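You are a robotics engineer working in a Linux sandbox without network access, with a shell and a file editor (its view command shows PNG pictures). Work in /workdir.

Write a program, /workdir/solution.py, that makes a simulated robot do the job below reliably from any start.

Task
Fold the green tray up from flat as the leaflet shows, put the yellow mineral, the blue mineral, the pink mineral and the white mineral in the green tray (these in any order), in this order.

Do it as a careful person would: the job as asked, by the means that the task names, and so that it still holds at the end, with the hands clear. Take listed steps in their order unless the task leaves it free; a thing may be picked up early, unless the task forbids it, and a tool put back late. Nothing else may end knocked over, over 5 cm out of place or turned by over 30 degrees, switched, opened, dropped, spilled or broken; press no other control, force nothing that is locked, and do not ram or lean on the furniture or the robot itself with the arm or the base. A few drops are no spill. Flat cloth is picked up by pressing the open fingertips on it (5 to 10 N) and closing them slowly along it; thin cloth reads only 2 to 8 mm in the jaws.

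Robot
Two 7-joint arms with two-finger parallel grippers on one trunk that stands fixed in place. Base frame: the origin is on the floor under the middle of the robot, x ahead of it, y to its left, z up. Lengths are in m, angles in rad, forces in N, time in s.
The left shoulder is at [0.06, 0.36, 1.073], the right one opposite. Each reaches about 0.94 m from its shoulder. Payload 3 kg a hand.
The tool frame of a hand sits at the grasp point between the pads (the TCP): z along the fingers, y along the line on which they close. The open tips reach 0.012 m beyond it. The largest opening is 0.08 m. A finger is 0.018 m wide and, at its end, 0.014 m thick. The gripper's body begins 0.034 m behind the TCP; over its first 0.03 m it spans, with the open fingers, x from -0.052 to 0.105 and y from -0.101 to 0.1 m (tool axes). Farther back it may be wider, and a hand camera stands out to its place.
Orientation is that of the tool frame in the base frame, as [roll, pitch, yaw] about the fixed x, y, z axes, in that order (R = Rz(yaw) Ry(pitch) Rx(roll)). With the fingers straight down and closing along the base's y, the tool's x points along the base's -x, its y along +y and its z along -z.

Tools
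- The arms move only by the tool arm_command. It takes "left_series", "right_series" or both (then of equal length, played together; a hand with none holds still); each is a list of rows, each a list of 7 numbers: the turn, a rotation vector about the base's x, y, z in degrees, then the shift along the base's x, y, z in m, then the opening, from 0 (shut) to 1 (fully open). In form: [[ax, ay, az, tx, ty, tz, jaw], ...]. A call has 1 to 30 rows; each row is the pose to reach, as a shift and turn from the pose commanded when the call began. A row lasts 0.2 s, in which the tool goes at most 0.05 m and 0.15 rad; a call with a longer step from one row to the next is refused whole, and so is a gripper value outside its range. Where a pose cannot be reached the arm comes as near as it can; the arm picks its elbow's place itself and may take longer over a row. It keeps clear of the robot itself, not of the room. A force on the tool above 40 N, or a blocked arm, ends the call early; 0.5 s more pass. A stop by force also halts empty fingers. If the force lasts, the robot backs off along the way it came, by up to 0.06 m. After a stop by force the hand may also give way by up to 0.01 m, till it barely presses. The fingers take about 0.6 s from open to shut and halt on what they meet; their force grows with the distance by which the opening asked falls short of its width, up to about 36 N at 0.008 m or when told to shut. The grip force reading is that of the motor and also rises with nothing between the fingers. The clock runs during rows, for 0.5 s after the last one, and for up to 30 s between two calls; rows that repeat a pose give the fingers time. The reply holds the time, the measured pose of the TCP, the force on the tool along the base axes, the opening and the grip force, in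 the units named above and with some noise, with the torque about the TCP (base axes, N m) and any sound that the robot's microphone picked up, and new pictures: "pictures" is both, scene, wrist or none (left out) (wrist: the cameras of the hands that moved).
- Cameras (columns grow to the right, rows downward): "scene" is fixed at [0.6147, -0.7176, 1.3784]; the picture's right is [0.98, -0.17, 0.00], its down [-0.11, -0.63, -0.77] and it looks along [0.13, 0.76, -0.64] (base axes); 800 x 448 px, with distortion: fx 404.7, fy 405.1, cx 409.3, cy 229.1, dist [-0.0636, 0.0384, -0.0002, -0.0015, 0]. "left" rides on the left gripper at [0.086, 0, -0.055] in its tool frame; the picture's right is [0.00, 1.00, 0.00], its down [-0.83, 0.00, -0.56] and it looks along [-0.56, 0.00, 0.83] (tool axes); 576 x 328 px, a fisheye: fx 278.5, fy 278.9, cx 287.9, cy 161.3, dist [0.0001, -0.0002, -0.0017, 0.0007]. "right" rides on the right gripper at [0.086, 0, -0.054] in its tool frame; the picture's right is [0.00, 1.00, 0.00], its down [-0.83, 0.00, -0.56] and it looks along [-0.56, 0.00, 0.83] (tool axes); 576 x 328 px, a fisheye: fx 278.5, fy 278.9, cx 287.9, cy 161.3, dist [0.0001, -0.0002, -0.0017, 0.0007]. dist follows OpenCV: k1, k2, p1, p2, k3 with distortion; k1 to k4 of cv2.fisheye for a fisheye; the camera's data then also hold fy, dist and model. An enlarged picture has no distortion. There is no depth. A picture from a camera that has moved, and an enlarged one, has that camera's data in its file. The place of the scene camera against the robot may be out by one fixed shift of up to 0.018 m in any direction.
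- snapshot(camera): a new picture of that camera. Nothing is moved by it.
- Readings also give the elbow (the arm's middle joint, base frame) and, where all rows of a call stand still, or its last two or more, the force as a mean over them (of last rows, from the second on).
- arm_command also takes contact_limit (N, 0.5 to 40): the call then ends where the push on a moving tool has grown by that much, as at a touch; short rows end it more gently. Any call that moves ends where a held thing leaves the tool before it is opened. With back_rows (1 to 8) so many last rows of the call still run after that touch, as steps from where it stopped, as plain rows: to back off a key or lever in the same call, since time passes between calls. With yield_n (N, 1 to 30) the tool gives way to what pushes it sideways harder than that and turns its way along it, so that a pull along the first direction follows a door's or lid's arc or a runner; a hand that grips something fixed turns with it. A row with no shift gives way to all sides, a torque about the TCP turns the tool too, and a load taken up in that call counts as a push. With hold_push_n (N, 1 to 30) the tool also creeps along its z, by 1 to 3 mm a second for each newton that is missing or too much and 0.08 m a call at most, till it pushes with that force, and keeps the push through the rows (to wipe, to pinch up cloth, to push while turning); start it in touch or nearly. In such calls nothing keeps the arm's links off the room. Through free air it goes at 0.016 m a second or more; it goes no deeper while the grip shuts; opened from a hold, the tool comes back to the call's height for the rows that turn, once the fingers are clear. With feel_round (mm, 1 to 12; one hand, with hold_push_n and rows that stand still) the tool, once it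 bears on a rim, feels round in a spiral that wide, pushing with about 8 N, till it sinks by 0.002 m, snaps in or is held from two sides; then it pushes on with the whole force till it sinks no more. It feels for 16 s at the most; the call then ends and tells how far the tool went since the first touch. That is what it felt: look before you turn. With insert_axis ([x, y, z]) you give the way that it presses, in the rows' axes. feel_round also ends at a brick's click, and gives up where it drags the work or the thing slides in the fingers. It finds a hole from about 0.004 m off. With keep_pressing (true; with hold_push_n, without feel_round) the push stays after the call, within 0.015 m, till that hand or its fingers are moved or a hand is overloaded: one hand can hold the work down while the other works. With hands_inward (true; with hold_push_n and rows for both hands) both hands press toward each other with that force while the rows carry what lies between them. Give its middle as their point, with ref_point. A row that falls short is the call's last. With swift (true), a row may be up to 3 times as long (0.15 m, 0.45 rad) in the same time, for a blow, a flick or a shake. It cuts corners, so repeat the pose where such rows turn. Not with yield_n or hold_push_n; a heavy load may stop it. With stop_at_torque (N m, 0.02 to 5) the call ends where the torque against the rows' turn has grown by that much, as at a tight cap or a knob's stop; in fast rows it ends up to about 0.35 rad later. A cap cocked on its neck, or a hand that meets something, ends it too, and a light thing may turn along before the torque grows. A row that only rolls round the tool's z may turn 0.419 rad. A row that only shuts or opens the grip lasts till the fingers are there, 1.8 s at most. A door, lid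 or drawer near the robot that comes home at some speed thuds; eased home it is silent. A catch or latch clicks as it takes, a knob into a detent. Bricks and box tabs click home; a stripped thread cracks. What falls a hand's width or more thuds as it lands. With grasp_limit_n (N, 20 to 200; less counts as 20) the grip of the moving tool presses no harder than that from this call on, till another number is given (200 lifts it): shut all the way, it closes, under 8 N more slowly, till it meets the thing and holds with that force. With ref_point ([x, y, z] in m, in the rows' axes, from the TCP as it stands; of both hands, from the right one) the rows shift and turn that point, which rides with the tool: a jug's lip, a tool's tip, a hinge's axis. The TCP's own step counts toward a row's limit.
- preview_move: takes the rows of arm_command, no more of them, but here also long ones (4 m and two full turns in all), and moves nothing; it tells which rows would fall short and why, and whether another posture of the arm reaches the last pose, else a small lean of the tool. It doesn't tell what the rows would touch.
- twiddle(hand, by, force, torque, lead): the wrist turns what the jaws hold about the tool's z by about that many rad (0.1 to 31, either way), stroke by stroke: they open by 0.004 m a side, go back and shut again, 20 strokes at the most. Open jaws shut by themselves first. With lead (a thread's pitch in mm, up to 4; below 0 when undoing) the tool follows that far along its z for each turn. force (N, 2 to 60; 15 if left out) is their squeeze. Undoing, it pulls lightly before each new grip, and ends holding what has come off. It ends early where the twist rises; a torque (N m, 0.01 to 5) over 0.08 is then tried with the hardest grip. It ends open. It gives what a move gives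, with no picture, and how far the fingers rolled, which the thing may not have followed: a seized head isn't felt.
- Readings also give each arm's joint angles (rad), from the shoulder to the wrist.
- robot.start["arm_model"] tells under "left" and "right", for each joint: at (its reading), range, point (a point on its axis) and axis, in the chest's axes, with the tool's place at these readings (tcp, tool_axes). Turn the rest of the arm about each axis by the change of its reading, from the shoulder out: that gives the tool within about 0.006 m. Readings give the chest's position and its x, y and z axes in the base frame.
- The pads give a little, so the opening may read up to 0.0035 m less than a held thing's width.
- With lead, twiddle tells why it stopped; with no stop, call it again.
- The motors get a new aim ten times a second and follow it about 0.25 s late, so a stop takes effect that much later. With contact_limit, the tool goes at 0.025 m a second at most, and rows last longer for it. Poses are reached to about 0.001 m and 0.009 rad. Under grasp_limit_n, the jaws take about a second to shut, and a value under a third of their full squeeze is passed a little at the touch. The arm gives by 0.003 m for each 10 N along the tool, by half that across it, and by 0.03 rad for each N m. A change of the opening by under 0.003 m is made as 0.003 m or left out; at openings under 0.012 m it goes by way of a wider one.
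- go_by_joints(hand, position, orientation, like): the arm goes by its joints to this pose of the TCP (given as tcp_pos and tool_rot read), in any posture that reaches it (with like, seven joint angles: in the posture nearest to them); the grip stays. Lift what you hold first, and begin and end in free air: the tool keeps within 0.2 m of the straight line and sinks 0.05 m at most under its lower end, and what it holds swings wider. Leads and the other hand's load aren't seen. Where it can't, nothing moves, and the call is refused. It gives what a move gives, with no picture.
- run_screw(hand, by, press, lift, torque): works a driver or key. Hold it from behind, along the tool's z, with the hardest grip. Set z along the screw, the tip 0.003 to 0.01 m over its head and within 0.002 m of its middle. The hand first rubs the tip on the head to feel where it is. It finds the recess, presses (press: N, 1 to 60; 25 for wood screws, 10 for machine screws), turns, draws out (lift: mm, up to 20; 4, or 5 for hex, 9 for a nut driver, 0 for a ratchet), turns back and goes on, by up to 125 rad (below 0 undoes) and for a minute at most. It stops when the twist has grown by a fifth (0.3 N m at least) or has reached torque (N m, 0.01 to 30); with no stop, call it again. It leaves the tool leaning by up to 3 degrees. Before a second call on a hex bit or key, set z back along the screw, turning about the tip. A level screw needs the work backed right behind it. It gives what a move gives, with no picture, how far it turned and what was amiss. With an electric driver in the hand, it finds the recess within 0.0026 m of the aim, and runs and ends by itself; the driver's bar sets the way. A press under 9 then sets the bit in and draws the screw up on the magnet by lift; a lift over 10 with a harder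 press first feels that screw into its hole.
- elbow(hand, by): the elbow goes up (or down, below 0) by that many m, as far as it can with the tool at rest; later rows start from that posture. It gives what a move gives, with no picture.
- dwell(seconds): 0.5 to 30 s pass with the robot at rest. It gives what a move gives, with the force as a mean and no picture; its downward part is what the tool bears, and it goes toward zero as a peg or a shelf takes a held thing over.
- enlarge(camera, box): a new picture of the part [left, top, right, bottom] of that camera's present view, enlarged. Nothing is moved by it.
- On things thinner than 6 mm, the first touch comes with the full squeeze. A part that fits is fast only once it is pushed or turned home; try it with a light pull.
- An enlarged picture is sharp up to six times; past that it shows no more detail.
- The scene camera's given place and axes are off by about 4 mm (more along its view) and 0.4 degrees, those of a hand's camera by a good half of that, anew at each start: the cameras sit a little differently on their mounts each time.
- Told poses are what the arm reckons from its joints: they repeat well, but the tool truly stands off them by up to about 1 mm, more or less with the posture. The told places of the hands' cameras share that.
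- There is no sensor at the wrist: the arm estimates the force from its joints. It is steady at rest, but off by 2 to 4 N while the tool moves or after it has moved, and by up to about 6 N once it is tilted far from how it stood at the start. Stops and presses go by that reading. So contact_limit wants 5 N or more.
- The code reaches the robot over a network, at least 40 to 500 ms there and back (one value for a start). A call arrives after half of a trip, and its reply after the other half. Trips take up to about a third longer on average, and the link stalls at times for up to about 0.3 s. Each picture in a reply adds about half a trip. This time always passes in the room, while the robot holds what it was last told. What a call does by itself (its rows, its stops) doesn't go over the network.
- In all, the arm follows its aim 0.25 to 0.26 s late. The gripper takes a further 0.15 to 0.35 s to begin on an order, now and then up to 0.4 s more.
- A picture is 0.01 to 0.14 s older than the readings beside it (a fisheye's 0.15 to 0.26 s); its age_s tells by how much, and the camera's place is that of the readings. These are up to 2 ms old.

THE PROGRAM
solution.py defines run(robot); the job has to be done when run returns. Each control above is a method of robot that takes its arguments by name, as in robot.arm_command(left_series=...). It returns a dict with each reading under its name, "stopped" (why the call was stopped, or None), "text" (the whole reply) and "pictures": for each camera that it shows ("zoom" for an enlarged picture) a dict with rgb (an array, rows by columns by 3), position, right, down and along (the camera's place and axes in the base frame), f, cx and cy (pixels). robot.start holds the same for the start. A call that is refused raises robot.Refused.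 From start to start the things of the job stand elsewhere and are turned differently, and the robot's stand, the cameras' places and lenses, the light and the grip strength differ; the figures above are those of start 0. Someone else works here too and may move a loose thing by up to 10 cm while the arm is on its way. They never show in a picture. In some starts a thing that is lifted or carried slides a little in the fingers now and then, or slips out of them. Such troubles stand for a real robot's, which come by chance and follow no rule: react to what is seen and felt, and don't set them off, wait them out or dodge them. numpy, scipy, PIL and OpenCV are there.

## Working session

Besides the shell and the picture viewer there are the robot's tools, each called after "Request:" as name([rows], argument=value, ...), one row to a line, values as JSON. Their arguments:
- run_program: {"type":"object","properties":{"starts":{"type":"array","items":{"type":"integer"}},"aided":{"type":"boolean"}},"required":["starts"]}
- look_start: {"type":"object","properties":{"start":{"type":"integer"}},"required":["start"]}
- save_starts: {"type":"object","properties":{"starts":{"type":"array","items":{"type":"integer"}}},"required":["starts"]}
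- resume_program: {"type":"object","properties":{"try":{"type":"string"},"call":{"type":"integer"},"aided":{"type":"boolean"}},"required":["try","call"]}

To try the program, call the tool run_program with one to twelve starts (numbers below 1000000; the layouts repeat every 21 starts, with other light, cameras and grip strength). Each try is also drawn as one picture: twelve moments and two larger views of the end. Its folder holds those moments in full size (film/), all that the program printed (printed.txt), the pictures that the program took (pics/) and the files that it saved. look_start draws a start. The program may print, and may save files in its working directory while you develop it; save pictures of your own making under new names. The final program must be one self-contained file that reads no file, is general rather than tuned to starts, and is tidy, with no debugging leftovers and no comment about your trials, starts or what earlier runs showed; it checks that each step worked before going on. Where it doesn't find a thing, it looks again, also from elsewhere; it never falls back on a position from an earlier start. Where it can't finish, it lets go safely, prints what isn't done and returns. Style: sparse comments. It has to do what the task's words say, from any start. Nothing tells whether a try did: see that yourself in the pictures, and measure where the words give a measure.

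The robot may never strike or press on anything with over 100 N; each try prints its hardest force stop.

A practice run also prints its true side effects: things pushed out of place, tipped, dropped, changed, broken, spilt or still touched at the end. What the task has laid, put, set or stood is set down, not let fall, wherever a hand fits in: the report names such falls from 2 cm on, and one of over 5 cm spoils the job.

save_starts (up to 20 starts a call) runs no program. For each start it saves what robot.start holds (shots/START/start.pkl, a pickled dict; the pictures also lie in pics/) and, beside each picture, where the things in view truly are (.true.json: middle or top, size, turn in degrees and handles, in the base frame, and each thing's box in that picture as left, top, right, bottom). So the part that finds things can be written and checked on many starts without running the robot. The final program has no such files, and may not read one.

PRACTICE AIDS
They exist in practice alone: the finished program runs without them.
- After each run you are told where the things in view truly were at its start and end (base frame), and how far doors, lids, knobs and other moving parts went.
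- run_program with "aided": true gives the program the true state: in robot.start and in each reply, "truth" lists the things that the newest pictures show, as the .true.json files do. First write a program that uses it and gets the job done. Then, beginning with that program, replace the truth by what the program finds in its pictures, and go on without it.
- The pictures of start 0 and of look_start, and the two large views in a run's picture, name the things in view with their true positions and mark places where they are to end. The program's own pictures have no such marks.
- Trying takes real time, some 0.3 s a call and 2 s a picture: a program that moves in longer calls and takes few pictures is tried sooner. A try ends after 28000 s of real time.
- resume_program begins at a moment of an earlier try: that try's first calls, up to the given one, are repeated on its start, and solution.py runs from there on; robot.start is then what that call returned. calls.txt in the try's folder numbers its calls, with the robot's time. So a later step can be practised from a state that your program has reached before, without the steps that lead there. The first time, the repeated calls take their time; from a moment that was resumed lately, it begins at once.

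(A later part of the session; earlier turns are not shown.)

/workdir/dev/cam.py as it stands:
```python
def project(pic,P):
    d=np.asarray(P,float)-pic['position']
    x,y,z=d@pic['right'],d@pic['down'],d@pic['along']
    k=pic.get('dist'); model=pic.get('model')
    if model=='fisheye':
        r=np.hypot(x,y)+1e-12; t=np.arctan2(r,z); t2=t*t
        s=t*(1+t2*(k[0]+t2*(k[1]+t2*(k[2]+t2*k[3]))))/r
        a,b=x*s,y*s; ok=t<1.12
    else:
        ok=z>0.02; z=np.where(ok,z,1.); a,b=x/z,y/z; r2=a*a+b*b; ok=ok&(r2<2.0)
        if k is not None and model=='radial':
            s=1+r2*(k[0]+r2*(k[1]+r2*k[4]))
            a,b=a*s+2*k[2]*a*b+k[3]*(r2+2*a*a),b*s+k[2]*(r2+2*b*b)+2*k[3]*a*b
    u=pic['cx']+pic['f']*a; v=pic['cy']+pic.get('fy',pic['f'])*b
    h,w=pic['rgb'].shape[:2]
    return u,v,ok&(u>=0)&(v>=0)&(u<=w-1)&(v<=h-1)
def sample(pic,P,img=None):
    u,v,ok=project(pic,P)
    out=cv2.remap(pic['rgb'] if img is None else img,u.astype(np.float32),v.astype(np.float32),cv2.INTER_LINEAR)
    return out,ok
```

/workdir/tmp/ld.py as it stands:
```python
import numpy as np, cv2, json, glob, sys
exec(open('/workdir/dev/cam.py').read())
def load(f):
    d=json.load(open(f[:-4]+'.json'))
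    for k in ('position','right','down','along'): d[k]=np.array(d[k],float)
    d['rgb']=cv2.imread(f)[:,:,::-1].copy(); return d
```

View /workdir/tmp/m1.png

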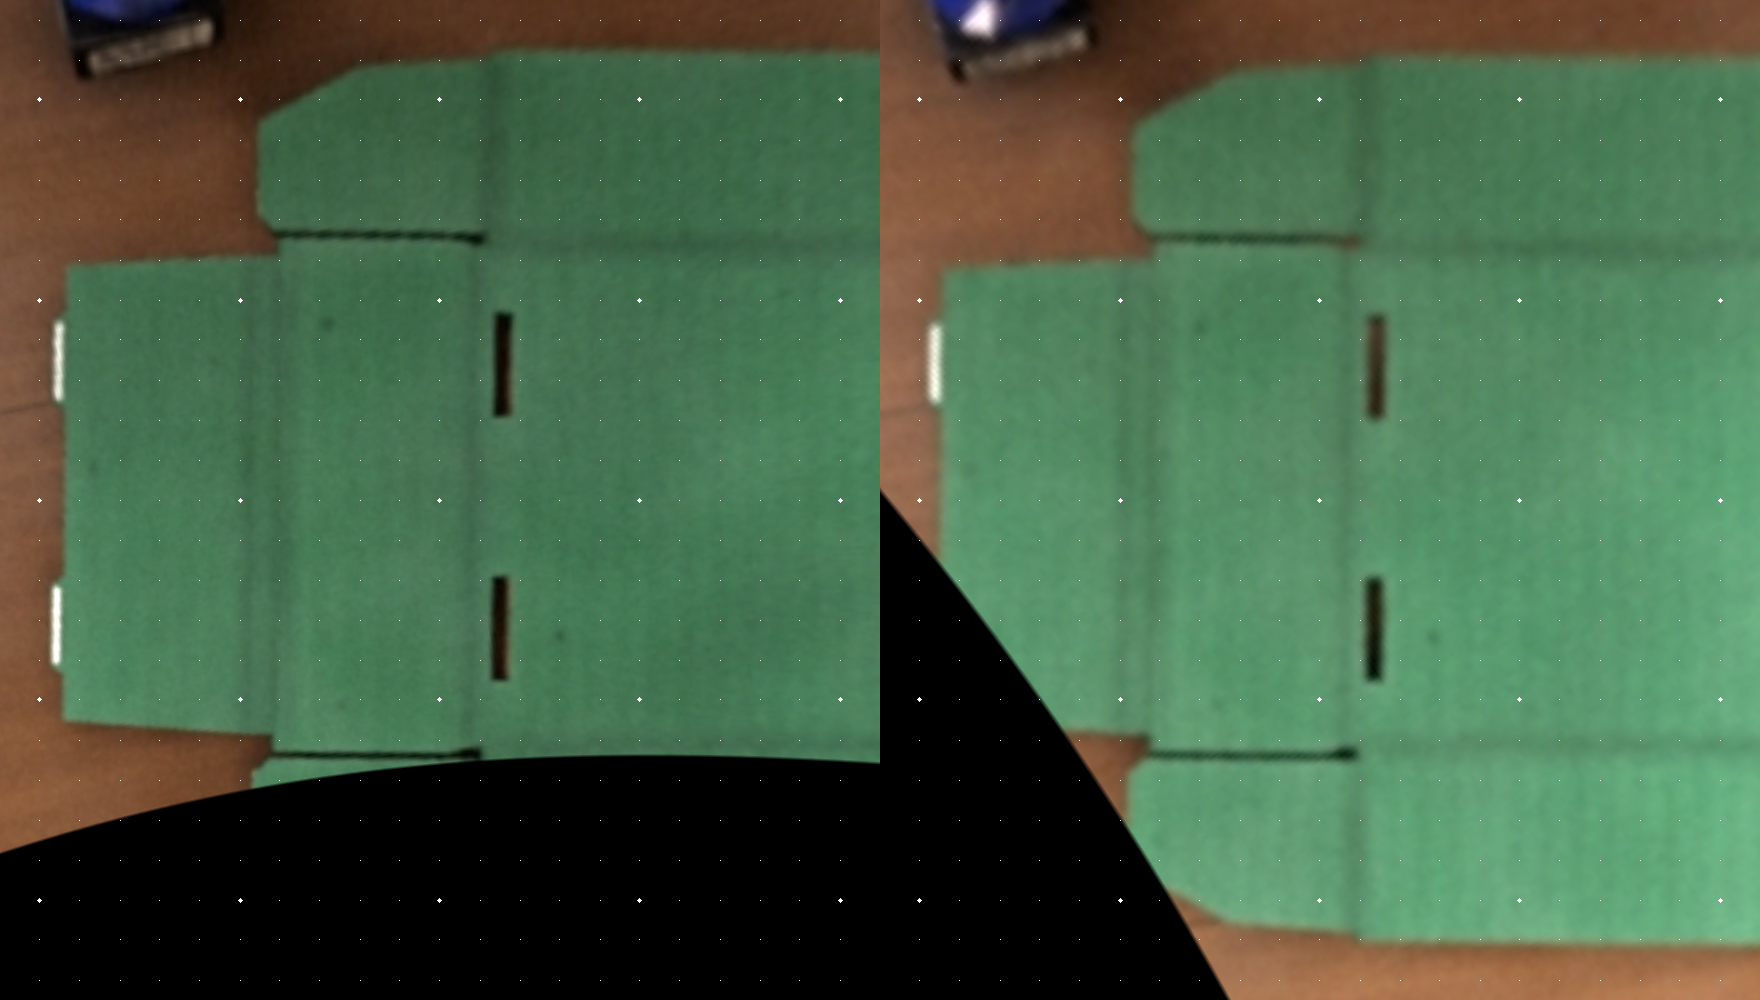

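```bash
mkdir -p /workdir/src; cd /workdir; cat > src/a_head.py <<'EOF'
"""Fold the roll-end card tray and stand the four minerals in it.

Tray frame: origin under the middle of the floor, u to the back wall, v to the left end, z up.
Lengths are in m and angles in degrees.
"""
from collections import Counter
from dataclasses import dataclass, replace
from itertools import product

import cv2
import numpy as np
from scipy.spatial.transform import Rotation

SIDES = (1, -1)
HAND = {1: "left", -1: "right"}
FRONT, BACK = -1, 1
COLOURS = ("yellow", "blue", "pink", "white")

# The blank, from hinge to hinge.
CARD = 0.003
HALF_U, HALF_V, EAR_V = 0.0615, 0.093, 0.0896
WALL, OUTER, RIM, INNER = 0.0495, 0.0485, 0.0068, 0.0462
EAR = np.array([(0.0037, 0), (0.0465, 0), (0.0447, 0.0325), (0.031, 0.0565), (0.009, 0.0565), (0.004, 0.052)])

# A mineral's square base, and the height of its crystals.
BASE_HALF, BASE_HEIGHT, MINERAL_HEIGHT = 0.019, 0.010, 0.038

# The gripper.
DOWN = np.diag([-1.0, 1.0, -1.0])
OPENING, TIP, FINGER_HALF, FINGER_THICK = 0.08, 0.012, 0.0089, 0.014
CAMERA_AT, CAMERA_TILT = np.array([0.086, 0, -0.055]), 34


class Setback(Exception):
    """A step did not go as planned; the robot backs off, looks and tries again."""


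class GiveUp(Exception):
    """The job cannot be finished."""


# ---------------------------------------------------------------- geometry

def rot(axis, degrees):
    return Rotation.from_euler(axis, degrees, degrees=True).as_matrix()


def heading(degrees):
    return np.array([np.cos(np.radians(degrees)), np.sin(np.radians(degrees))])


def wrap(degrees, period=360):
    return (degrees + period / 2) % period - period / 2


@dataclass(frozen=True)
class Frame:
    """A place on the table and a turn about the vertical."""
    origin: np.ndarray
    yaw: float

    def point(self, local):
        return self.origin + np.asarray(local) @ rot("z", self.yaw).T

    def local(self, point):
        return (np.asarray(point) - self.origin) @ rot("z", self.yaw)


EOF
cat > src/b_vision.py <<'EOF'
# ---------------------------------------------------------------- pictures

class View:
    """A hand camera's picture; mount corrects the camera's told place and axes."""

    def __init__(self, picture, mount=np.zeros(6)):
        self.picture = picture
        axes = np.array([picture["right"], picture["down"], picture["along"]], float)
        self.eye = np.asarray(picture["position"], float) + mount[:3] @ axes
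        self.axes = rot("xyz", mount[3:]) @ axes

    def sample(self, points, image=None):
        """The image at a grid of points, and which of them are in sight."""
        picture = self.picture
        x, y, z = np.moveaxis((points - self.eye) @ self.axes.T, -1, 0)
        radius = np.hypot(x, y) + 1e-9
        angle = np.arctan2(radius, z)
        scale = angle * np.polyval([*picture["dist"][3::-1], 1], angle ** 2) / radius
        column = (picture["cx"] + picture["f"] * x * scale).astype(np.float32)
        row = (picture["cy"] + picture["fy"] * y * scale).astype(np.float32)
        height, width = picture["rgb"].shape[:2]
        fingers = (y * scale > 0.23) & ((abs(x * scale) > 0.28) | (y * scale > 0.5))
        seen = (angle < 1.02) & (column > 1) & (row > 1) & (column < width - 2) & (row < height - 2) & ~fingers
        image = picture["rgb"].astype(np.float32) if image is None else image
        return cv2.remap(image, column, row, cv2.INTER_LINEAR), seen


class Grid:
    """A level raster; rows run along x and columns along y."""

    def __init__(self, low, high, z, cell):
        self.low, self.z, self.cell = np.asarray(low, float), z, cell
        x, y = np.meshgrid(*(np.arange(a, b, cell) for a, b in zip(low, high)), indexing="ij")
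        self.points = np.dstack([x, y, np.full_like(x, z)])

    def cast(self, eye, points):
        """Where points appear on the raster from eye, as column and row."""
        hit = eye + (points - eye) * (self.z - eye[2]) / (points[..., 2:] - eye[2])
        return ((hit[..., :2] - self.low) / self.cell)[..., ::-1]


def blur(image, sigma):
    return cv2.GaussianBlur(image.astype(np.float32), (0, 0), sigma)


def greenness(rgb):
    r, g, b = np.moveaxis(blur(rgb, 0.6), -1, 0)
    return np.clip(((g - np.maximum(r, 0.85 * b)) / (g + 8) - 0.03) / 0.16, 0, 1)


def least_squares(residual, start, mean, spread, steps, rounds):
    """Gauss-Newton with finite differences and a normal prior on each unknown."""
    def stacked(x):
        return np.concatenate([residual(x), (x - mean) / spread])

    x, r = start, stacked(start)
    for _ in range(rounds):
        slope = np.array([stacked(x + step) - stacked(x - step) for step in np.diag(steps)]).T / 2
        move = -np.linalg.solve(slope.T @ slope, slope.T @ r) * steps
        trials = [(x + move * gain, stacked(x + move * gain)) for gain in (0.5, 1, 2)]
        best, best_r = min(trials, key=lambda trial: trial[1] @ trial[1])
        if best_r @ best_r > 0.999 * (r @ r):
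            break
        x, r = best, best_r
    return x


# ---------------------------------------------------------------- the tray as seen

WALL_AT = {FRONT: 0, BACK: 1}
EAR_AT = {(FRONT, 1): 2, (BACK, 1): 3, (FRONT, -1): 4, (BACK, -1): 5}
END_AT = {1: slice(6, 9), -1: slice(9, 12)}
END_SHAPES = ((0, 0, 0), (15, 5, 1), (35, 8, 1), (55, 12, 5), (52, 30, 10), (52, 51, 59), (90, 90, 90))


@dataclass(frozen=True)
class Tray(Frame):
    """The card's place and the angles of its twelve creases, 0 when flat."""
    folds: np.ndarray

    def wall(self, side):
        return self.folds[WALL_AT[side]]

    def ear(self, side, end):
        return self.folds[EAR_AT[side, end]]

    def end(self, end):
        return self.folds[END_AT[end]]

    def folded(self, where, angles):
        folds = self.folds.copy()
        folds[where] = angles
        return replace(self, folds=folds)

    def panels(self):
        """Outline, normal and bare upper edge of each panel, in the tray frame."""
        u, v, z = np.eye(3)
        reach_u, reach_v = HALF_U + CARD / 2, HALF_V + CARD / 2
        corners = np.array([(-1, -1, 0), (1, -1, 0), (1, 1, 0), (-1, 1, 0)])
        panels = [(corners * (reach_u, reach_v, 0) + z * CARD / 2, z, None)]
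        for side in SIDES:
            c, s = heading(self.wall(side))
            hinge, up, inward = side * HALF_U * u + z * CARD / 2, side * c * u + s * z, c * z - side * s * u
            outline = hinge + np.array([(0, -EAR_V), (WALL, -EAR_V), (WALL, EAR_V), (0, EAR_V)]) @ [up, v]
            panels.append((outline, inward, outline[1:3] if s > 0.5 else None))
            for end in SIDES:
                c, e = heading(self.ear(side, end))
                outline = hinge + end * EAR_V * v + EAR @ [up, end * c * v + e * inward]
                bare = s > 0.5 and self.end(end)[0] < 80
                panels.append((outline, c * inward - end * e * v, outline[1:4] if bare else None))
        for end in SIDES:
            hinge = end * HALF_V * v + z * CARD / 2
            sizes = ((OUTER, 0.0638, 0.0638), (RIM, 0.0597, 0.0597), (INNER, 0.0597, 0.057))
            for (length, near, far), angle in zip(sizes, np.cumsum(self.end(end))):
                c, s = heading(angle)
                along = end * c * v + s * z
                outline = hinge + np.array([(0, -near), (length, -far), (length, far), (0, near)]) @ [along, u]
                panels.append((outline, c * z - end * s * v, None))
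                hinge = hinge + length * along
        return panels

    def draw(self, grid, eye, bare_edges=True):
        """The share of each cell that looks green from eye."""
        fine = 4
        rows, columns = grid.points.shape[:2]
        canvas = np.zeros((rows * fine, columns * fine), np.uint8)
        turn, local_eye = rot("z", self.yaw).T, self.local(eye)
        faces, strips = [], []
        for outline, normal, edge in self.panels():
            half = normal * CARD / 2
            faces.append(outline + half * np.sign((local_eye - outline[0]) @ normal))
            if edge is not None and bare_edges:
                strips.append(np.vstack([edge + half, edge[::-1] - half]))
        for shapes, value in ((faces, 255), (strips, 0)):
            for shape in shapes:
                cells = (grid.cast(eye, self.origin + shape @ turn) + 0.5) * fine - 0.5
                cv2.fillPoly(canvas, [np.round(cells * 16).astype(np.int32)], value, shift=4)
        return cv2.resize(canvas, (columns, rows), interpolation=cv2.INTER_AREA).astype(np.float32) / 255


def around(tray, reach=0.25, cell=0.002):
    return Grid(tray.origin[:2] - reach, tray.origin[:2] + reach, tray.origin[2] + CARD, cell)


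def green_maps(views, grid):
    return [(view.eye, *view.sample(grid.points, greenness(view.picture["rgb"]))) for view in views]


def mismatch(tray, grid, maps, sigma):
    step = max(1, int(sigma))
    return np.concatenate([blur((tray.draw(grid, eye) - green) * seen, sigma)[::step, ::step].ravel() * step
                           for eye, green, seen in maps])


def search_tray(views, tray, turns):
    """The best coarse place for the tray as it is folded, within 0.2 m."""
    near, wide = around(tray, 0.24, 0.005), around(tray, 0.44, 0.005)
    votes = [(eye, ((2 * green - 1) * seen).astype(np.float32)) for eye, green, seen in green_maps(views, wide)]
    found = []
    for turn in turns:
        trial = replace(tray, yaw=tray.yaw + turn)
        score = sum(cv2.matchTemplate(vote, trial.draw(near, eye), cv2.TM_CCORR) for eye, vote in votes)
        shift = wide.low + np.array(np.unravel_index(score.argmax(), score.shape)) * wide.cell - near.low
        found.append((score.max(), replace(trial, origin=trial.origin + [*shift, 0])))
    return max(found, key=lambda pair: pair[0])[1]


def choose_folds(tray, grid, maps):
    """Try each crease at the angles at which card comes to rest."""
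    options = [(at, (0, 24, 45, 65, 84)) for at in WALL_AT.values()]
    options += [(at, END_SHAPES) for at in END_AT.values()]
    options += [(EAR_AT[side, end], (0, 25, 50, 72, 92, 110)) for side, end in EAR_AT]
    for where, angles in options:
        trials = [tray] + [tray.folded(where, angle) for angle in angles]
        costs = [np.sum(mismatch(trial, grid, maps, 1) ** 2) for trial in trials]
        costs[0] -= 3
        tray = trials[int(np.argmin(costs))]
    return tray


def refine_tray(tray, grid, maps, sigma):
    loose = np.flatnonzero(tray.folds > 0)

    def unpack(x):
        return replace(tray.folded(loose, x[3:]), origin=np.array([x[0], x[1], tray.origin[2]]), yaw=x[2])

    start = np.array([*tray.origin[:2], tray.yaw, *tray.folds[loose]])
    spread = np.array([1, 1, 100] + [6] * len(loose))
    steps = np.array([0.0005, 0.0005, 0.2] + [1] * len(loose)) * sigma
    return unpack(least_squares(lambda x: mismatch(unpack(x), grid, maps, sigma), start, start, spread, steps, 6))


def fit_tray(views, expected, turns=range(-40, 41, 8)):
    """The tray's place and folds, or None where the pictures do not bear the model out."""
    tray = search_tray(views, expected, turns)
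    grid = around(tray)
    maps = green_maps(views, grid)
    for sigma in (3, 1):
        tray = refine_tray(choose_folds(tray, grid, maps), grid, maps, sigma)
    drawn = [(tray.draw(grid, eye) * seen, green) for eye, green, seen in maps]
    area = sum(shape.sum() for shape, _ in drawn)
    agreed = sum((shape * green).sum() for shape, green in drawn)
    return tray if area * grid.cell ** 2 > 0.015 and agreed > 0.7 * area else None


def calibrate(pictures, blank):
    """Each hand camera's offset on its mount, from pictures of the flat blank taken from several sides."""
    grid = around(blank)
    greens = {side: [greenness(picture["rgb"]) for picture in pictures[side]] for side in SIDES}

    def residual(x):
        trial = replace(blank, origin=np.array([x[0], x[1], blank.origin[2]]), yaw=x[2])
        maps = []
        for side, mount in zip(SIDES, x[3:].reshape(2, 6)):
            for picture, green in zip(pictures[side], greens[side]):
                view = View(picture, mount)
                maps.append((view.eye, *view.sample(grid.points, green)))
        return mismatch(trial, grid, maps, 1)

    start = np.array([*blank.origin[:2], blank.yaw] + [0] * 12)
    spread = np.array([1, 1, 100] + ([0.002] * 3 + [0.15] * 3) * 2)
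    steps = np.array([0.0005, 0.0005, 0.2] + ([0.0005] * 3 + [0.1] * 3) * 2)
    return dict(zip(SIDES, least_squares(residual, start, start, spread, steps, 3)[3:].reshape(2, 6)))


EOF
cat > tmp/t1.py <<'EOF'
import time
exec(open('/workdir/tmp/ld.py').read())
exec(open('/workdir/src/a_head.py').read()); exec(open('/workdir/src/b_vision.py').read())
np.set_printoptions(precision=2,suppress=True,linewidth=200)
for s in (5,2,6,15,19,10):
    r=f'runs/036_start{s}'; t=json.load(open(r+'/truth.json'))['tray']
    L=[load(f) for f in sorted(glob.glob(r+'/pics/*left.png'))[1:3]]; R=[load(f) for f in sorted(glob.glob(r+'/pics/*right.png'))[1:3]]
    E=Tray(np.array([0.7,0,0.74]),0,np.zeros(12))
    def err(T): return np.r_[(T.origin-t['centre'])[:2]*1e3,T.yaw-t['yaw']-90]
    t0=time.time(); T=fit_tray([View(L[0]),View(R[0])],E,range(-88,90,8)); t1=time.time()
    print(s,'raw',err(T),T.folds.max(),[err(fit_tray([View(p)],T)) for p in (L[0],R[0],L[1],R[1])],'%.1fs'%(t1-t0))
    t0=time.time(); M=calibrate({1:L,-1:R},T); t1=time.time()
    T=fit_tray([View(L[0],M[1]),View(R[0],M[-1])],T)
    print('   cal',err(T),M[1]*[1e3,1e3,1e3,1,1,1],M[-1]*[1e3,1e3,1e3,1,1,1],'%.1fs'%(t1-t0))
EOF
python3 tmp/t1.py; nproc
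```

```text
5 raw [ 1.14 -1.29 -0.37] 8.225537133932232 [array([ 1.21, -4.06, -0.35]), array([ 1.48,  2.1 , -0.43]), array([-0.48, -1.41, -0.4 ]), array([ 0.35,  0.45, -0.31])] 0.5s
   cal [ 1.08 -0.71 -0.57] [ 0.27 -0.92  0.87  0.14 -0.21 -0.09] [ 0.08  0.27  0.94 -0.1   0.18 -0.04] 1.5s
2 raw [-3.16 -2.06  0.34] 0.0 [array([-0.04,  0.12,  0.55]), array([-5.17, -2.78, -0.09]), array([-4.41,  0.63, -0.01]), array([-2.83, -6.91,  0.23])] 0.4s
   cal [ 0.63 -2.09  0.22] [ 3.52  2.87 -5.13 -0.01  0.12 -0.24] [ 2.85 -0.43 -6.1   0.71  0.56  0.08] 1.5s
6 raw [-1.7  -1.37 -0.19] 0.0 [array([-0.79, -3.24, -0.03]), array([-2.33, -0.34, -0.13]), array([-2.89,  0.47, -0.07]), array([-2.03, -2.93, -0.22])] 0.5s
   cal [-0.41  0.14 -0.36] [ 0.28  0.06  0.79  0.15 -0.2  -0.33] [ 1.24  2.6  -1.22 -0.04  0.25  0.04] 1.5s
15 raw [-3.28 -4.74  0.01] 0.0 [array([-2.59, -7.08,  0.07]), array([-3.61, -3.36,  0.06]), array([-2.67, -0.25, -0.03]), array([-1.6 , -5.63,  0.04])] 0.4s
   cal [ 1.22 -1.99  0.13] [ 0.17  1.21  1.86  0.2  -0.47  0.11] [ 0.81  0.42 -3.15  0.67  0.29  0.24] 1.5s
19 raw [ 1.23 -0.42  0.21] 0.0 [array([-0.71, -1.29,  0.28]), array([2.91, 0.37, 0.07]), array([-6.56,  2.28,  0.88]), array([0.46, 2.03, 0.11])] 0.5s
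   cal [1.75 0.24 0.19] [ 2.44  3.2  -8.58  0.   -0.48 -0.24] [ 0.01 -1.5  -5.    0.11  0.23  0.14] 1.5s
10 raw [-0.2  -5.15 -0.42] 0.0 [array([-0.38, -6.66, -0.17]), array([ 0.25, -3.57, -0.67]), array([-2.5 , -0.25, -0.32]), array([ 0.39, -0.7 , -0.54])] 0.5s
   cal [ 1.81 -2.33 -0.64] [ 2.65 -0.14  5.03  0.42 -0.03 -0.31] [ 2.78 -0.15 -9.56  0.28  0.72  0.01] 1.5s
2
```

```bash
cd /workdir; cat > tmp/t2.py <<'EOF'
import time
exec(open('/workdir/tmp/ld.py').read())
exec(open('/workdir/src/a_head.py').read()); exec(open('/workdir/src/b_vision.py').read())
np.set_printoptions(precision=2,suppress=True,linewidth=200)
ims=[]
for s in (5,2,6,15,19,10):
    r=f'runs/036_start{s}'; t=json.load(open(r+'/truth.json'))['tray']
    P={1:[load(f) for f in sorted(glob.glob(r+'/pics/*left.png'))], -1:[load(f) for f in sorted(glob.glob(r+'/pics/*right.png'))]}
    blank=Tray(np.array([*t['centre'][:2],0.74]),t['yaw']+90,np.zeros(12)); grid=around(blank)
    G={k:[greenness(p['rgb']) for p in P[k]] for k in P}
    def mk(x):
        trial = replace(blank, origin=np.array([x[0], x[1], 0.74]), yaw=x[2]); maps=[]
        for side,m in zip(SIDES,x[3:].reshape(2,7)):
            for p,g in zip(P[side],G[side]):
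                v=View(dict(p,f=p['f']*(1+m[6]),fy=p['fy']*(1+m[6])),m[:6]); maps.append((v.eye,*v.sample(grid.points,g)))
        return trial,maps
    def res(x):
        trial,maps=mk(x); return mismatch(trial,grid,maps,1)
    for fs in (1e-6,0.01):
        start=np.array([*blank.origin[:2],blank.yaw]+[0]*14)
        x=least_squares(res,start,start,np.array([1,1,100]+([0.003]*3+[0.3]*3+[fs])*2),np.array([0.0005,0.0005,0.2]+([0.0005]*3+[0.1]*3+[0.002])*2),8)
        k=[1e3]*3+[1]*3+[100]
        print(s,(x-start)[:3]*[1e3,1e3,1],x[3:10]*k,x[10:]*k,round(np.sum(res(x)**2)),round(np.sum(res(start)**2)))
    if s in (10,19):
        trial,maps=mk(x)
        ims.append(np.hstack([np.clip(128+200*(trial.draw(grid,e)-g)*sn,0,255) for e,g,sn in maps[:3]+maps[5:8]]))
cv2.imwrite('tmp/m1.png',np.vstack(ims))
EOF
python3 tmp/t2.py
```

```text
5 [ 1.25  0.61 -0.05] [ 0.61 -1.73  0.53  0.1  -0.36  0.37 -0.  ] [-0.17  0.58  2.05  0.06  0.08  0.22 -0.  ] 565 1511
5 [ 1.11  0.18 -0.16] [-0.47 -1.36  2.45  0.09 -0.48  0.28 -0.47] [ 0.47  0.02  2.99  0.07  0.22  0.14 -0.26] 587 1511
2 [ 0.77 -1.97  0.03] [ 4.47  3.63 -4.87 -0.08  0.21 -0.12 -0.  ] [ 1.03 -0.75 -4.85  0.77  0.37 -0.   -0.  ] 1464 5292
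2 [ 0.49 -1.84  0.14] [-0.69  3.    3.25 -0.11 -0.54 -0.12 -2.2 ] [ 5.51  0.26  6.16  0.64  0.98  0.12 -2.69] 1265 5292
6 [ 0.    1.11 -0.1 ] [ 1.2  -0.76  0.39  0.19 -0.24 -0.06 -0.  ] [-0.25  4.7   0.16 -0.15 -0.    0.29 -0.  ] 638 1721
6 [-0.11  0.99 -0.12] [ 0.46 -0.52  1.74  0.16 -0.35 -0.09 -0.36] [ 1.98  4.09  3.89 -0.11  0.34  0.26 -1.04] 608 1721
15 [ 1.91 -0.27  0.71] [-0.5   0.59  0.65  0.14 -0.76  0.45 -0.  ] [-1.52  5.54 -1.07  0.26 -0.16  0.61 -0.  ] 2200 5499
15 [ 1.31 -0.27  0.51] [-1.65  0.37  2.12  0.16 -0.86  0.36 -0.37] [ 8.59  6.18 17.42 -0.02  1.3   0.7  -4.9 ] 1885 5499
19 [1.99 0.28 0.46] [ 2.8   4.27 -8.02 -0.14 -0.5  -0.13 -0.  ] [-0.8   2.86 -4.59 -0.36  0.11  0.23 -0.  ] 1481 3445
19 [1.23 0.72 0.36] [-1.96  3.62 -0.89 -0.14 -1.14 -0.19 -1.82] [ 3.33  0.9   4.23 -0.23  0.64  0.24 -2.23] 1396 3445
10 [ 3.09 -1.93 -0.6 ] [ 2.44  2.31  5.92  0.21 -0.06 -0.23 -0.  ] [ 0.77  1.47 -9.39  0.36  0.66  0.07 -0.  ] 5345 9252
10 [ 2.96 -1.24 -0.44] [-1.37  1.28 12.71  0.22 -0.71 -0.08 -1.94] [13.93  2.68 13.53  0.19  2.67  0.43 -5.95] 4656 9252[ WARN:0@101.204] global loadsave.cpp:1063 imwrite_ Unsupported depth image for selected encoder is fallbacked to CV_8U.
```

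View /workdir/tmp/m1.png

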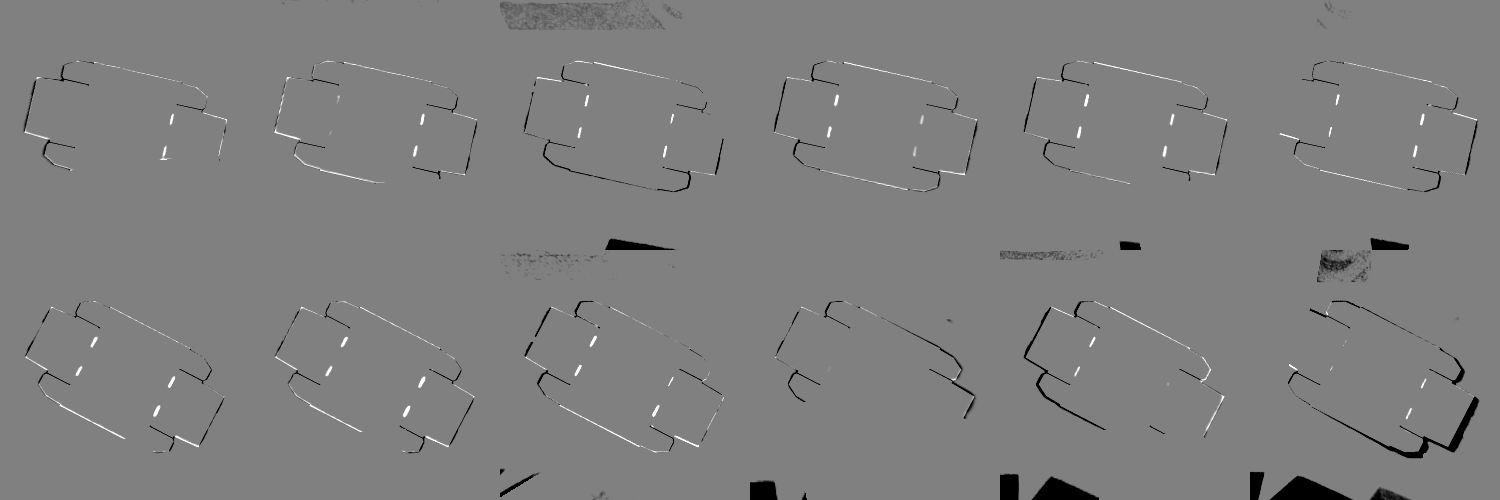

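```bash
cd /workdir; cat > tmp/t3.py <<'EOF'
exec(open('/workdir/tmp/ld.py').read())
exec(open('/workdir/src/a_head.py').read()); exec(open('/workdir/src/b_vision.py').read())
ims=[]
for f in sorted(glob.glob('runs/036_start10/pics/*right.png'))[1:4]:
    p=load(f); g=greenness(p['rgb'])
    t=json.load(open('runs/036_start10/truth.json'))['tray']; T=Tray(np.array([*t['centre'][:2],0.74]),t['yaw']+90,np.zeros(12))
    im=p['rgb'][:,:,::-1].copy()
    for o,n,e in T.panels():
        P=T.point(o+[0,0,0.0015]); u,v,ok=project(p,P)
        for a,b_,k in zip(u,v,ok):
            if k: cv2.circle(im,(int(round(a)),int(round(b_))),1,(0,0,255),-1)
    ims.append(np.vstack([im,cv2.cvtColor((g*255).astype(np.uint8),cv2.COLOR_GRAY2BGR)])); print(p['age_s'])
cv2.imwrite('tmp/m1.png',np.hstack(ims))
EOF
python3 tmp/t3.py
```

```text
0.19
0.209
0.188
```

View /workdir/tmp/m1.png

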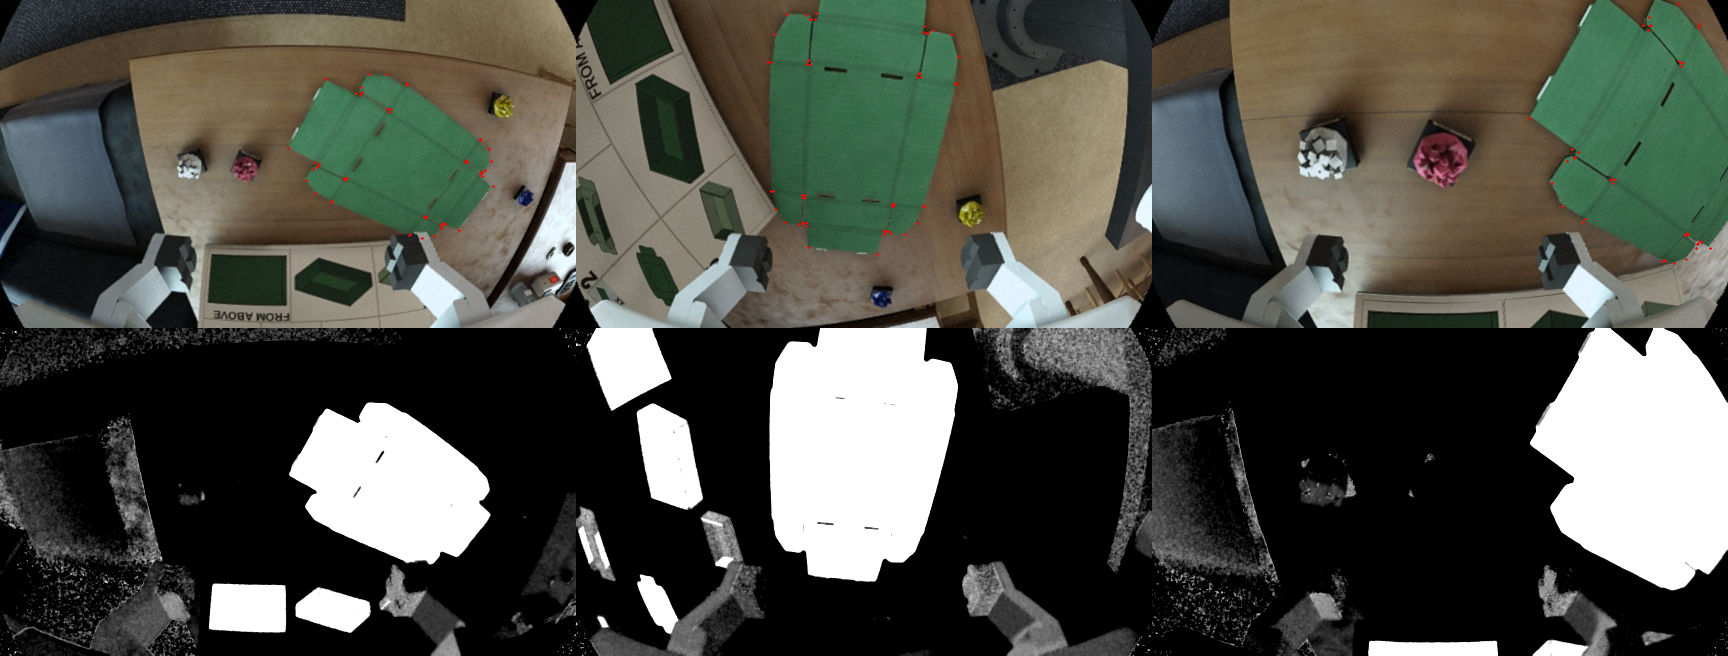

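```bash
cd /workdir; python3 - <<'EOF'
s=open('src/b_vision.py').read()
old=s[s.index('def greenness'):s.index('def least_squares')]
new='''def greenness(rgb):
    """The share of each pixel that is green card; its outline lies midway between the colours on either side."""
    r, g, b = np.moveaxis(blur(rgb, 0.8), -1, 0)
    card = cv2.medianBlur((g - np.maximum(r, 0.85 * b) > 0.17 * g + 2).astype(np.uint8), 3)
    window = cv2.getStructuringElement(cv2.MORPH_ELLIPSE, (7, 7))
    low, high = cv2.erode(g - r, window), cv2.dilate(g - r, window)
    share = np.clip(2 * (g - r - low) / (high - low + 1e-3) - 0.5, 0, 1)
    border = cv2.morphologyEx(card, cv2.MORPH_GRADIENT, np.ones((5, 5), np.uint8)) > 0
    return np.where(border, share, card).astype(np.float32)


'''
s=s.replace(old,new)
s=s.replace('''def green_maps(views, grid):
    return [(view.eye, *view.sample(grid.points, greenness(view.picture["rgb"]))) for view in views]
''','''def green_map(view, green, grid):
    """The eye, the green on the grid, and a weight that favours steep lines of sight."""
    cells, seen = view.sample(grid.points, green)
    rays = grid.points - view.eye
    return view.eye, cells, seen * (rays[..., 2] ** 2 / np.sum(rays ** 2, axis=2)).astype(np.float32)


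def green_maps(views, grid):
    return [green_map(view, greenness(view.picture["rgb"]), grid) for view in views]
''')
s=s.replace('''        maps = []
        for side, mount in zip(SIDES, x[3:].reshape(2, 6)):
            for picture, green in zip(pictures[side], greens[side]):
                view = View(picture, mount)
                maps.append((view.eye, *view.sample(grid.points, green)))
''','''        maps = [green_map(View(picture, mount), green, grid) for side, mount in zip(SIDES, x[3:].reshape(2, 6))
                for picture, green in zip(pictures[side], greens[side])]
''')
open('src/b_vision.py','w').write(s)
s=open('tmp/t2.py').read()
s=s.replace("maps.append((v.eye,*v.sample(grid.points,g)))","maps.append(green_map(v,g,grid))").replace("np.vstack(ims))","np.vstack(ims).astype(np.uint8))")
open('tmp/t2.py','w').write(s)
EOF
python3 tmp/t1.py; python3 tmp/t2.py
```

```text
5 raw [ 1.31 -0.89 -0.44] 0.0 [array([ 1.38, -2.81, -0.45]), array([ 1.06,  0.88, -0.27]), array([-0.19, -0.28, -0.39]), array([-0.01, -0.44, -0.3 ])] 0.4s
   cal [ 1.15 -0.66 -0.45] [ 0.39 -0.33  1.75  0.03 -0.15 -0.07] [ 0.04  0.07  2.38 -0.04  0.14  0.05] 2.0s
2 raw [-2.7  -2.32 -0.06] 0.0 [array([-0.18, -2.05,  0.56]), array([-4.7 , -2.06,  0.1 ]), array([-4.06, -0.58, -0.09]), array([-1.2 , -4.3 ,  0.27])] 0.4s
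   cal [-0.42 -0.87  0.23] [ 2.96  2.15 -4.19 -0.05  0.03 -0.05] [ 1.89  1.44 -3.06  0.37  0.23  0.16] 2.1s
6 raw [-1.32 -0.84 -0.5 ] 0.0 [array([-0.27, -2.59, -0.05]), array([-2.54,  0.34, -0.26]), array([-2.26,  0.99, -0.03]), array([-1.95, -2.45, -0.23])] 0.4s
   cal [ 0.16  0.04 -0.34] [ 1.34 -0.13 -0.09  0.2  -0.12 -0.29] [ 0.05  2.74 -0.43  0.    0.11  0.04] 1.9s
15 raw [-2.48 -3.31 -0.3 ] 0.0 [array([-1.72, -5.33, -0.05]), array([-3.51, -1.92,  0.14]), array([-1.79,  1.15, -0.04]), array([-2.01, -4.69, -0.  ])] 0.4s
   cal [ 1.01 -2.41 -0.01] [ 0.76  1.15  2.1   0.22 -0.22 -0.08] [ 0.43  1.82 -1.49  0.36  0.18  0.05] 1.9s
19 raw [ 1.71 -0.41  0.58] 0.0 [array([-0.08, -2.1 ,  0.55]), array([3.18, 0.26, 0.23]), array([-2.48, -1.19,  0.61]), array([0.43, 2.49, 0.09])] 0.4s
   cal [0.91 0.31 0.35] [ 2.39  1.3  -6.69  0.18 -0.33 -0.3 ] [ 0.18 -1.71 -3.93  0.05  0.13  0.22] 2.0s
10 raw [ 0.43 -3.75 -0.48] 0.0 [array([ 0.03, -5.38, -0.21]), array([ 0.89, -2.74, -0.58]), array([-1.31,  2.34, -0.37]), array([-1.14,  0.41, -0.39])] 0.4s
   cal [ 1.23 -1.93 -0.47] [ 1.77  0.35  6.58  0.2  -0.07 -0.24] [ 1.82 -1.13 -8.    0.38  0.42  0.12] 2.0s
5 [ 0.57 -0.11 -0.22] [-0.25 -1.13  1.2   0.07 -0.22  0.04  0.  ] [-0.31 -0.18  2.57  0.02  0.02  0.1   0.  ] 342 549
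5 [ 0.58 -0.11 -0.22] [-0.21 -1.14  1.08  0.07 -0.21  0.04  0.03] [-0.69 -0.26  1.56  0.03 -0.04  0.09  0.27] 341 549
2 [-0.09 -0.85  0.14] [ 4.14  2.77 -4.27 -0.09  0.16 -0.03 -0.  ] [ 1.46 -0.9  -2.88  0.76  0.19  0.09 -0.  ] 554 1537
2 [-0.55 -1.3  -0.05] [ 2.51  2.78 -1.4  -0.08 -0.01 -0.2  -0.77] [ 3.44 -1.98  2.93  0.83  0.48  0.02 -1.44] 534 1537
6 [ 0.27  0.29 -0.24] [ 1.16 -0.26  0.16  0.23 -0.16 -0.27 -0.  ] [-0.35  4.29  0.34 -0.18  0.07  0.09 -0.  ] 328 698
6 [-0.75 -0.05 -0.18] [-0.02 -1.41  1.09  0.3  -0.18 -0.32 -0.23] [ 1.17  1.58  1.75  0.01  0.24  0.07 -0.45] 347 698
15 [ 1.29 -0.82  0.19] [-0.13  0.47  1.86  0.22 -0.43  0.07 -0.  ] [-0.59  3.14 -0.23  0.3  -0.06  0.25 -0.  ] 809 1474
15 [ 0.87 -1.01  0.15] [-1.04  0.61  3.09  0.2  -0.53  0.02 -0.3 ] [ 3.23  2.64  9.28  0.3   0.51  0.31 -2.51] 751 1474
19 [1.38 0.17 0.42] [ 2.1   2.88 -6.81  0.06 -0.41 -0.3  -0.  ] [-0.65  1.53 -3.62 -0.27  0.06  0.26 -0.  ] 642 1337
19 [0.84 0.6  0.51] [-1.87  1.96  0.8   0.07 -0.99 -0.29 -1.93] [ 1.22  0.76  0.73 -0.21  0.25  0.37 -1.11] 608 1337
10 [ 1.01 -1.21 -0.6 ] [ 1.11 -0.34  6.47  0.32 -0.13 -0.31 -0.  ] [ 1.33 -1.61 -7.44  0.49  0.36  0.05 -0.  ] 1391 2279
10 [ 0.95 -0.89 -0.6 ] [ 0.73 -0.68  7.32  0.33 -0.21 -0.3  -0.26] [ 7.52 -0.79  9.96  0.33  1.31  0.21 -4.54] 1204 2279
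```

View /workdir/tmp/m1.png

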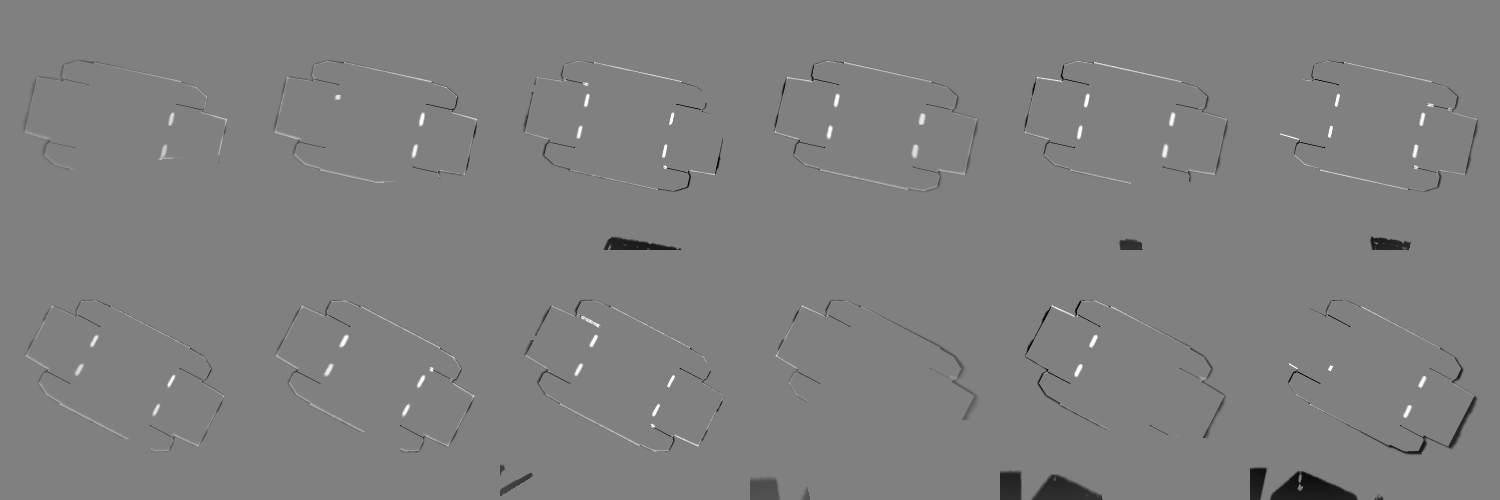

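```bash
cd /workdir; cat > tmp/t2.py <<'EOF'
exec(open('/workdir/tmp/ld.py').read())
exec(open('/workdir/src/a_head.py').read()); exec(open('/workdir/src/b_vision.py').read())
np.set_printoptions(precision=2,suppress=True,linewidth=200)
E0=EAR.copy()
for s in (5,2,6,15,19,10):
    r=f'runs/036_start{s}'; t=json.load(open(r+'/truth.json'))['tray']
    P={1:[load(f) for f in sorted(glob.glob(r+'/pics/*left.png'))][:3], -1:[load(f) for f in sorted(glob.glob(r+'/pics/*right.png'))][:3]}
    blank=Tray(np.array([*t['centre'][:2],0.74]),t['yaw']+90,np.zeros(12)); grid=around(blank)
    G={k:[greenness(p['rgb']) for p in P[k]] for k in P}
    def res(x):
        global WALL,INNER,EAR
        WALL=0.0495+x[15]; INNER=0.0462+x[16]; EAR=E0.copy(); EAR[3:,1]+=x[17]; EAR[1:4,0]+=x[18]
        trial = replace(blank, origin=np.array([x[0], x[1], 0.74]), yaw=x[2]); maps=[]
        for side,m in zip(SIDES,x[3:15].reshape(2,6)):
            for p,g in zip(P[side],G[side]): maps.append(green_map(View(p,m),g,grid))
        return mismatch(trial,grid,maps,1)
    start=np.array([*blank.origin[:2],blank.yaw]+[0]*16)
    x=least_squares(res,start,start,np.array([1,1,100]+([0.002,0.002,0.006]+[0.3]*3)*2+[0.003]*4),np.array([0.0005,0.0005,0.2]+([0.0005]*3+[0.1]*3)*2+[0.0005]*4),8)
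    k=[1e3]*3+[1]*3
    print(s,(x-start)[:3]*[1e3,1e3,1],x[3:9]*k,x[9:15]*k,x[15:]*1e3,round(np.sum(res(x)**2)))
EOF
python3 tmp/t2.py
```

```text
5 [ 0.69 -0.12 -0.32] [ 1.02 -0.86  2.34  0.04 -0.12  0.14] [-0.15 -0.59  3.53  0.04  0.1  -0.02] [-1.36  0.4   1.28 -0.46] 248
2 [ 1.07 -1.11  0.11] [ 4.58  0.21 -5.75  0.31  0.09 -0.02] [ 1.09  1.15 -5.39  0.58  0.28  0.07] [-0.46  2.06  2.59  0.38] 446
6 [-0.17  0.32 -0.31] [ 1.49  0.58  0.97  0.1  -0.12 -0.22] [0.34 0.91 1.39 0.19 0.11 0.04] [-1.73  0.62  1.46 -0.66] 258
15 [ 3.14 -1.62  0.17] [ 2.23  1.29 -1.2   0.31 -0.4   0.14] [-1.04 -0.35 -4.42  0.85  0.21  0.19] [0.4  3.13 2.91 1.47] 580
19 [ 2.9  -0.13  0.29] [ 3.9   1.62 -9.81  0.34 -0.41 -0.24] [-1.74 -1.46 -7.34  0.19  0.16  0.13] [0.2  2.9  3.06 1.23] 499
10 [ 4.48 -1.54 -0.55] [ 3.75  1.95  0.45  0.32 -0.19 -0.19] [ -0.08  -3.73 -13.86   1.     0.66   0.02] [1.52 4.57 3.99 2.57] 1133
```

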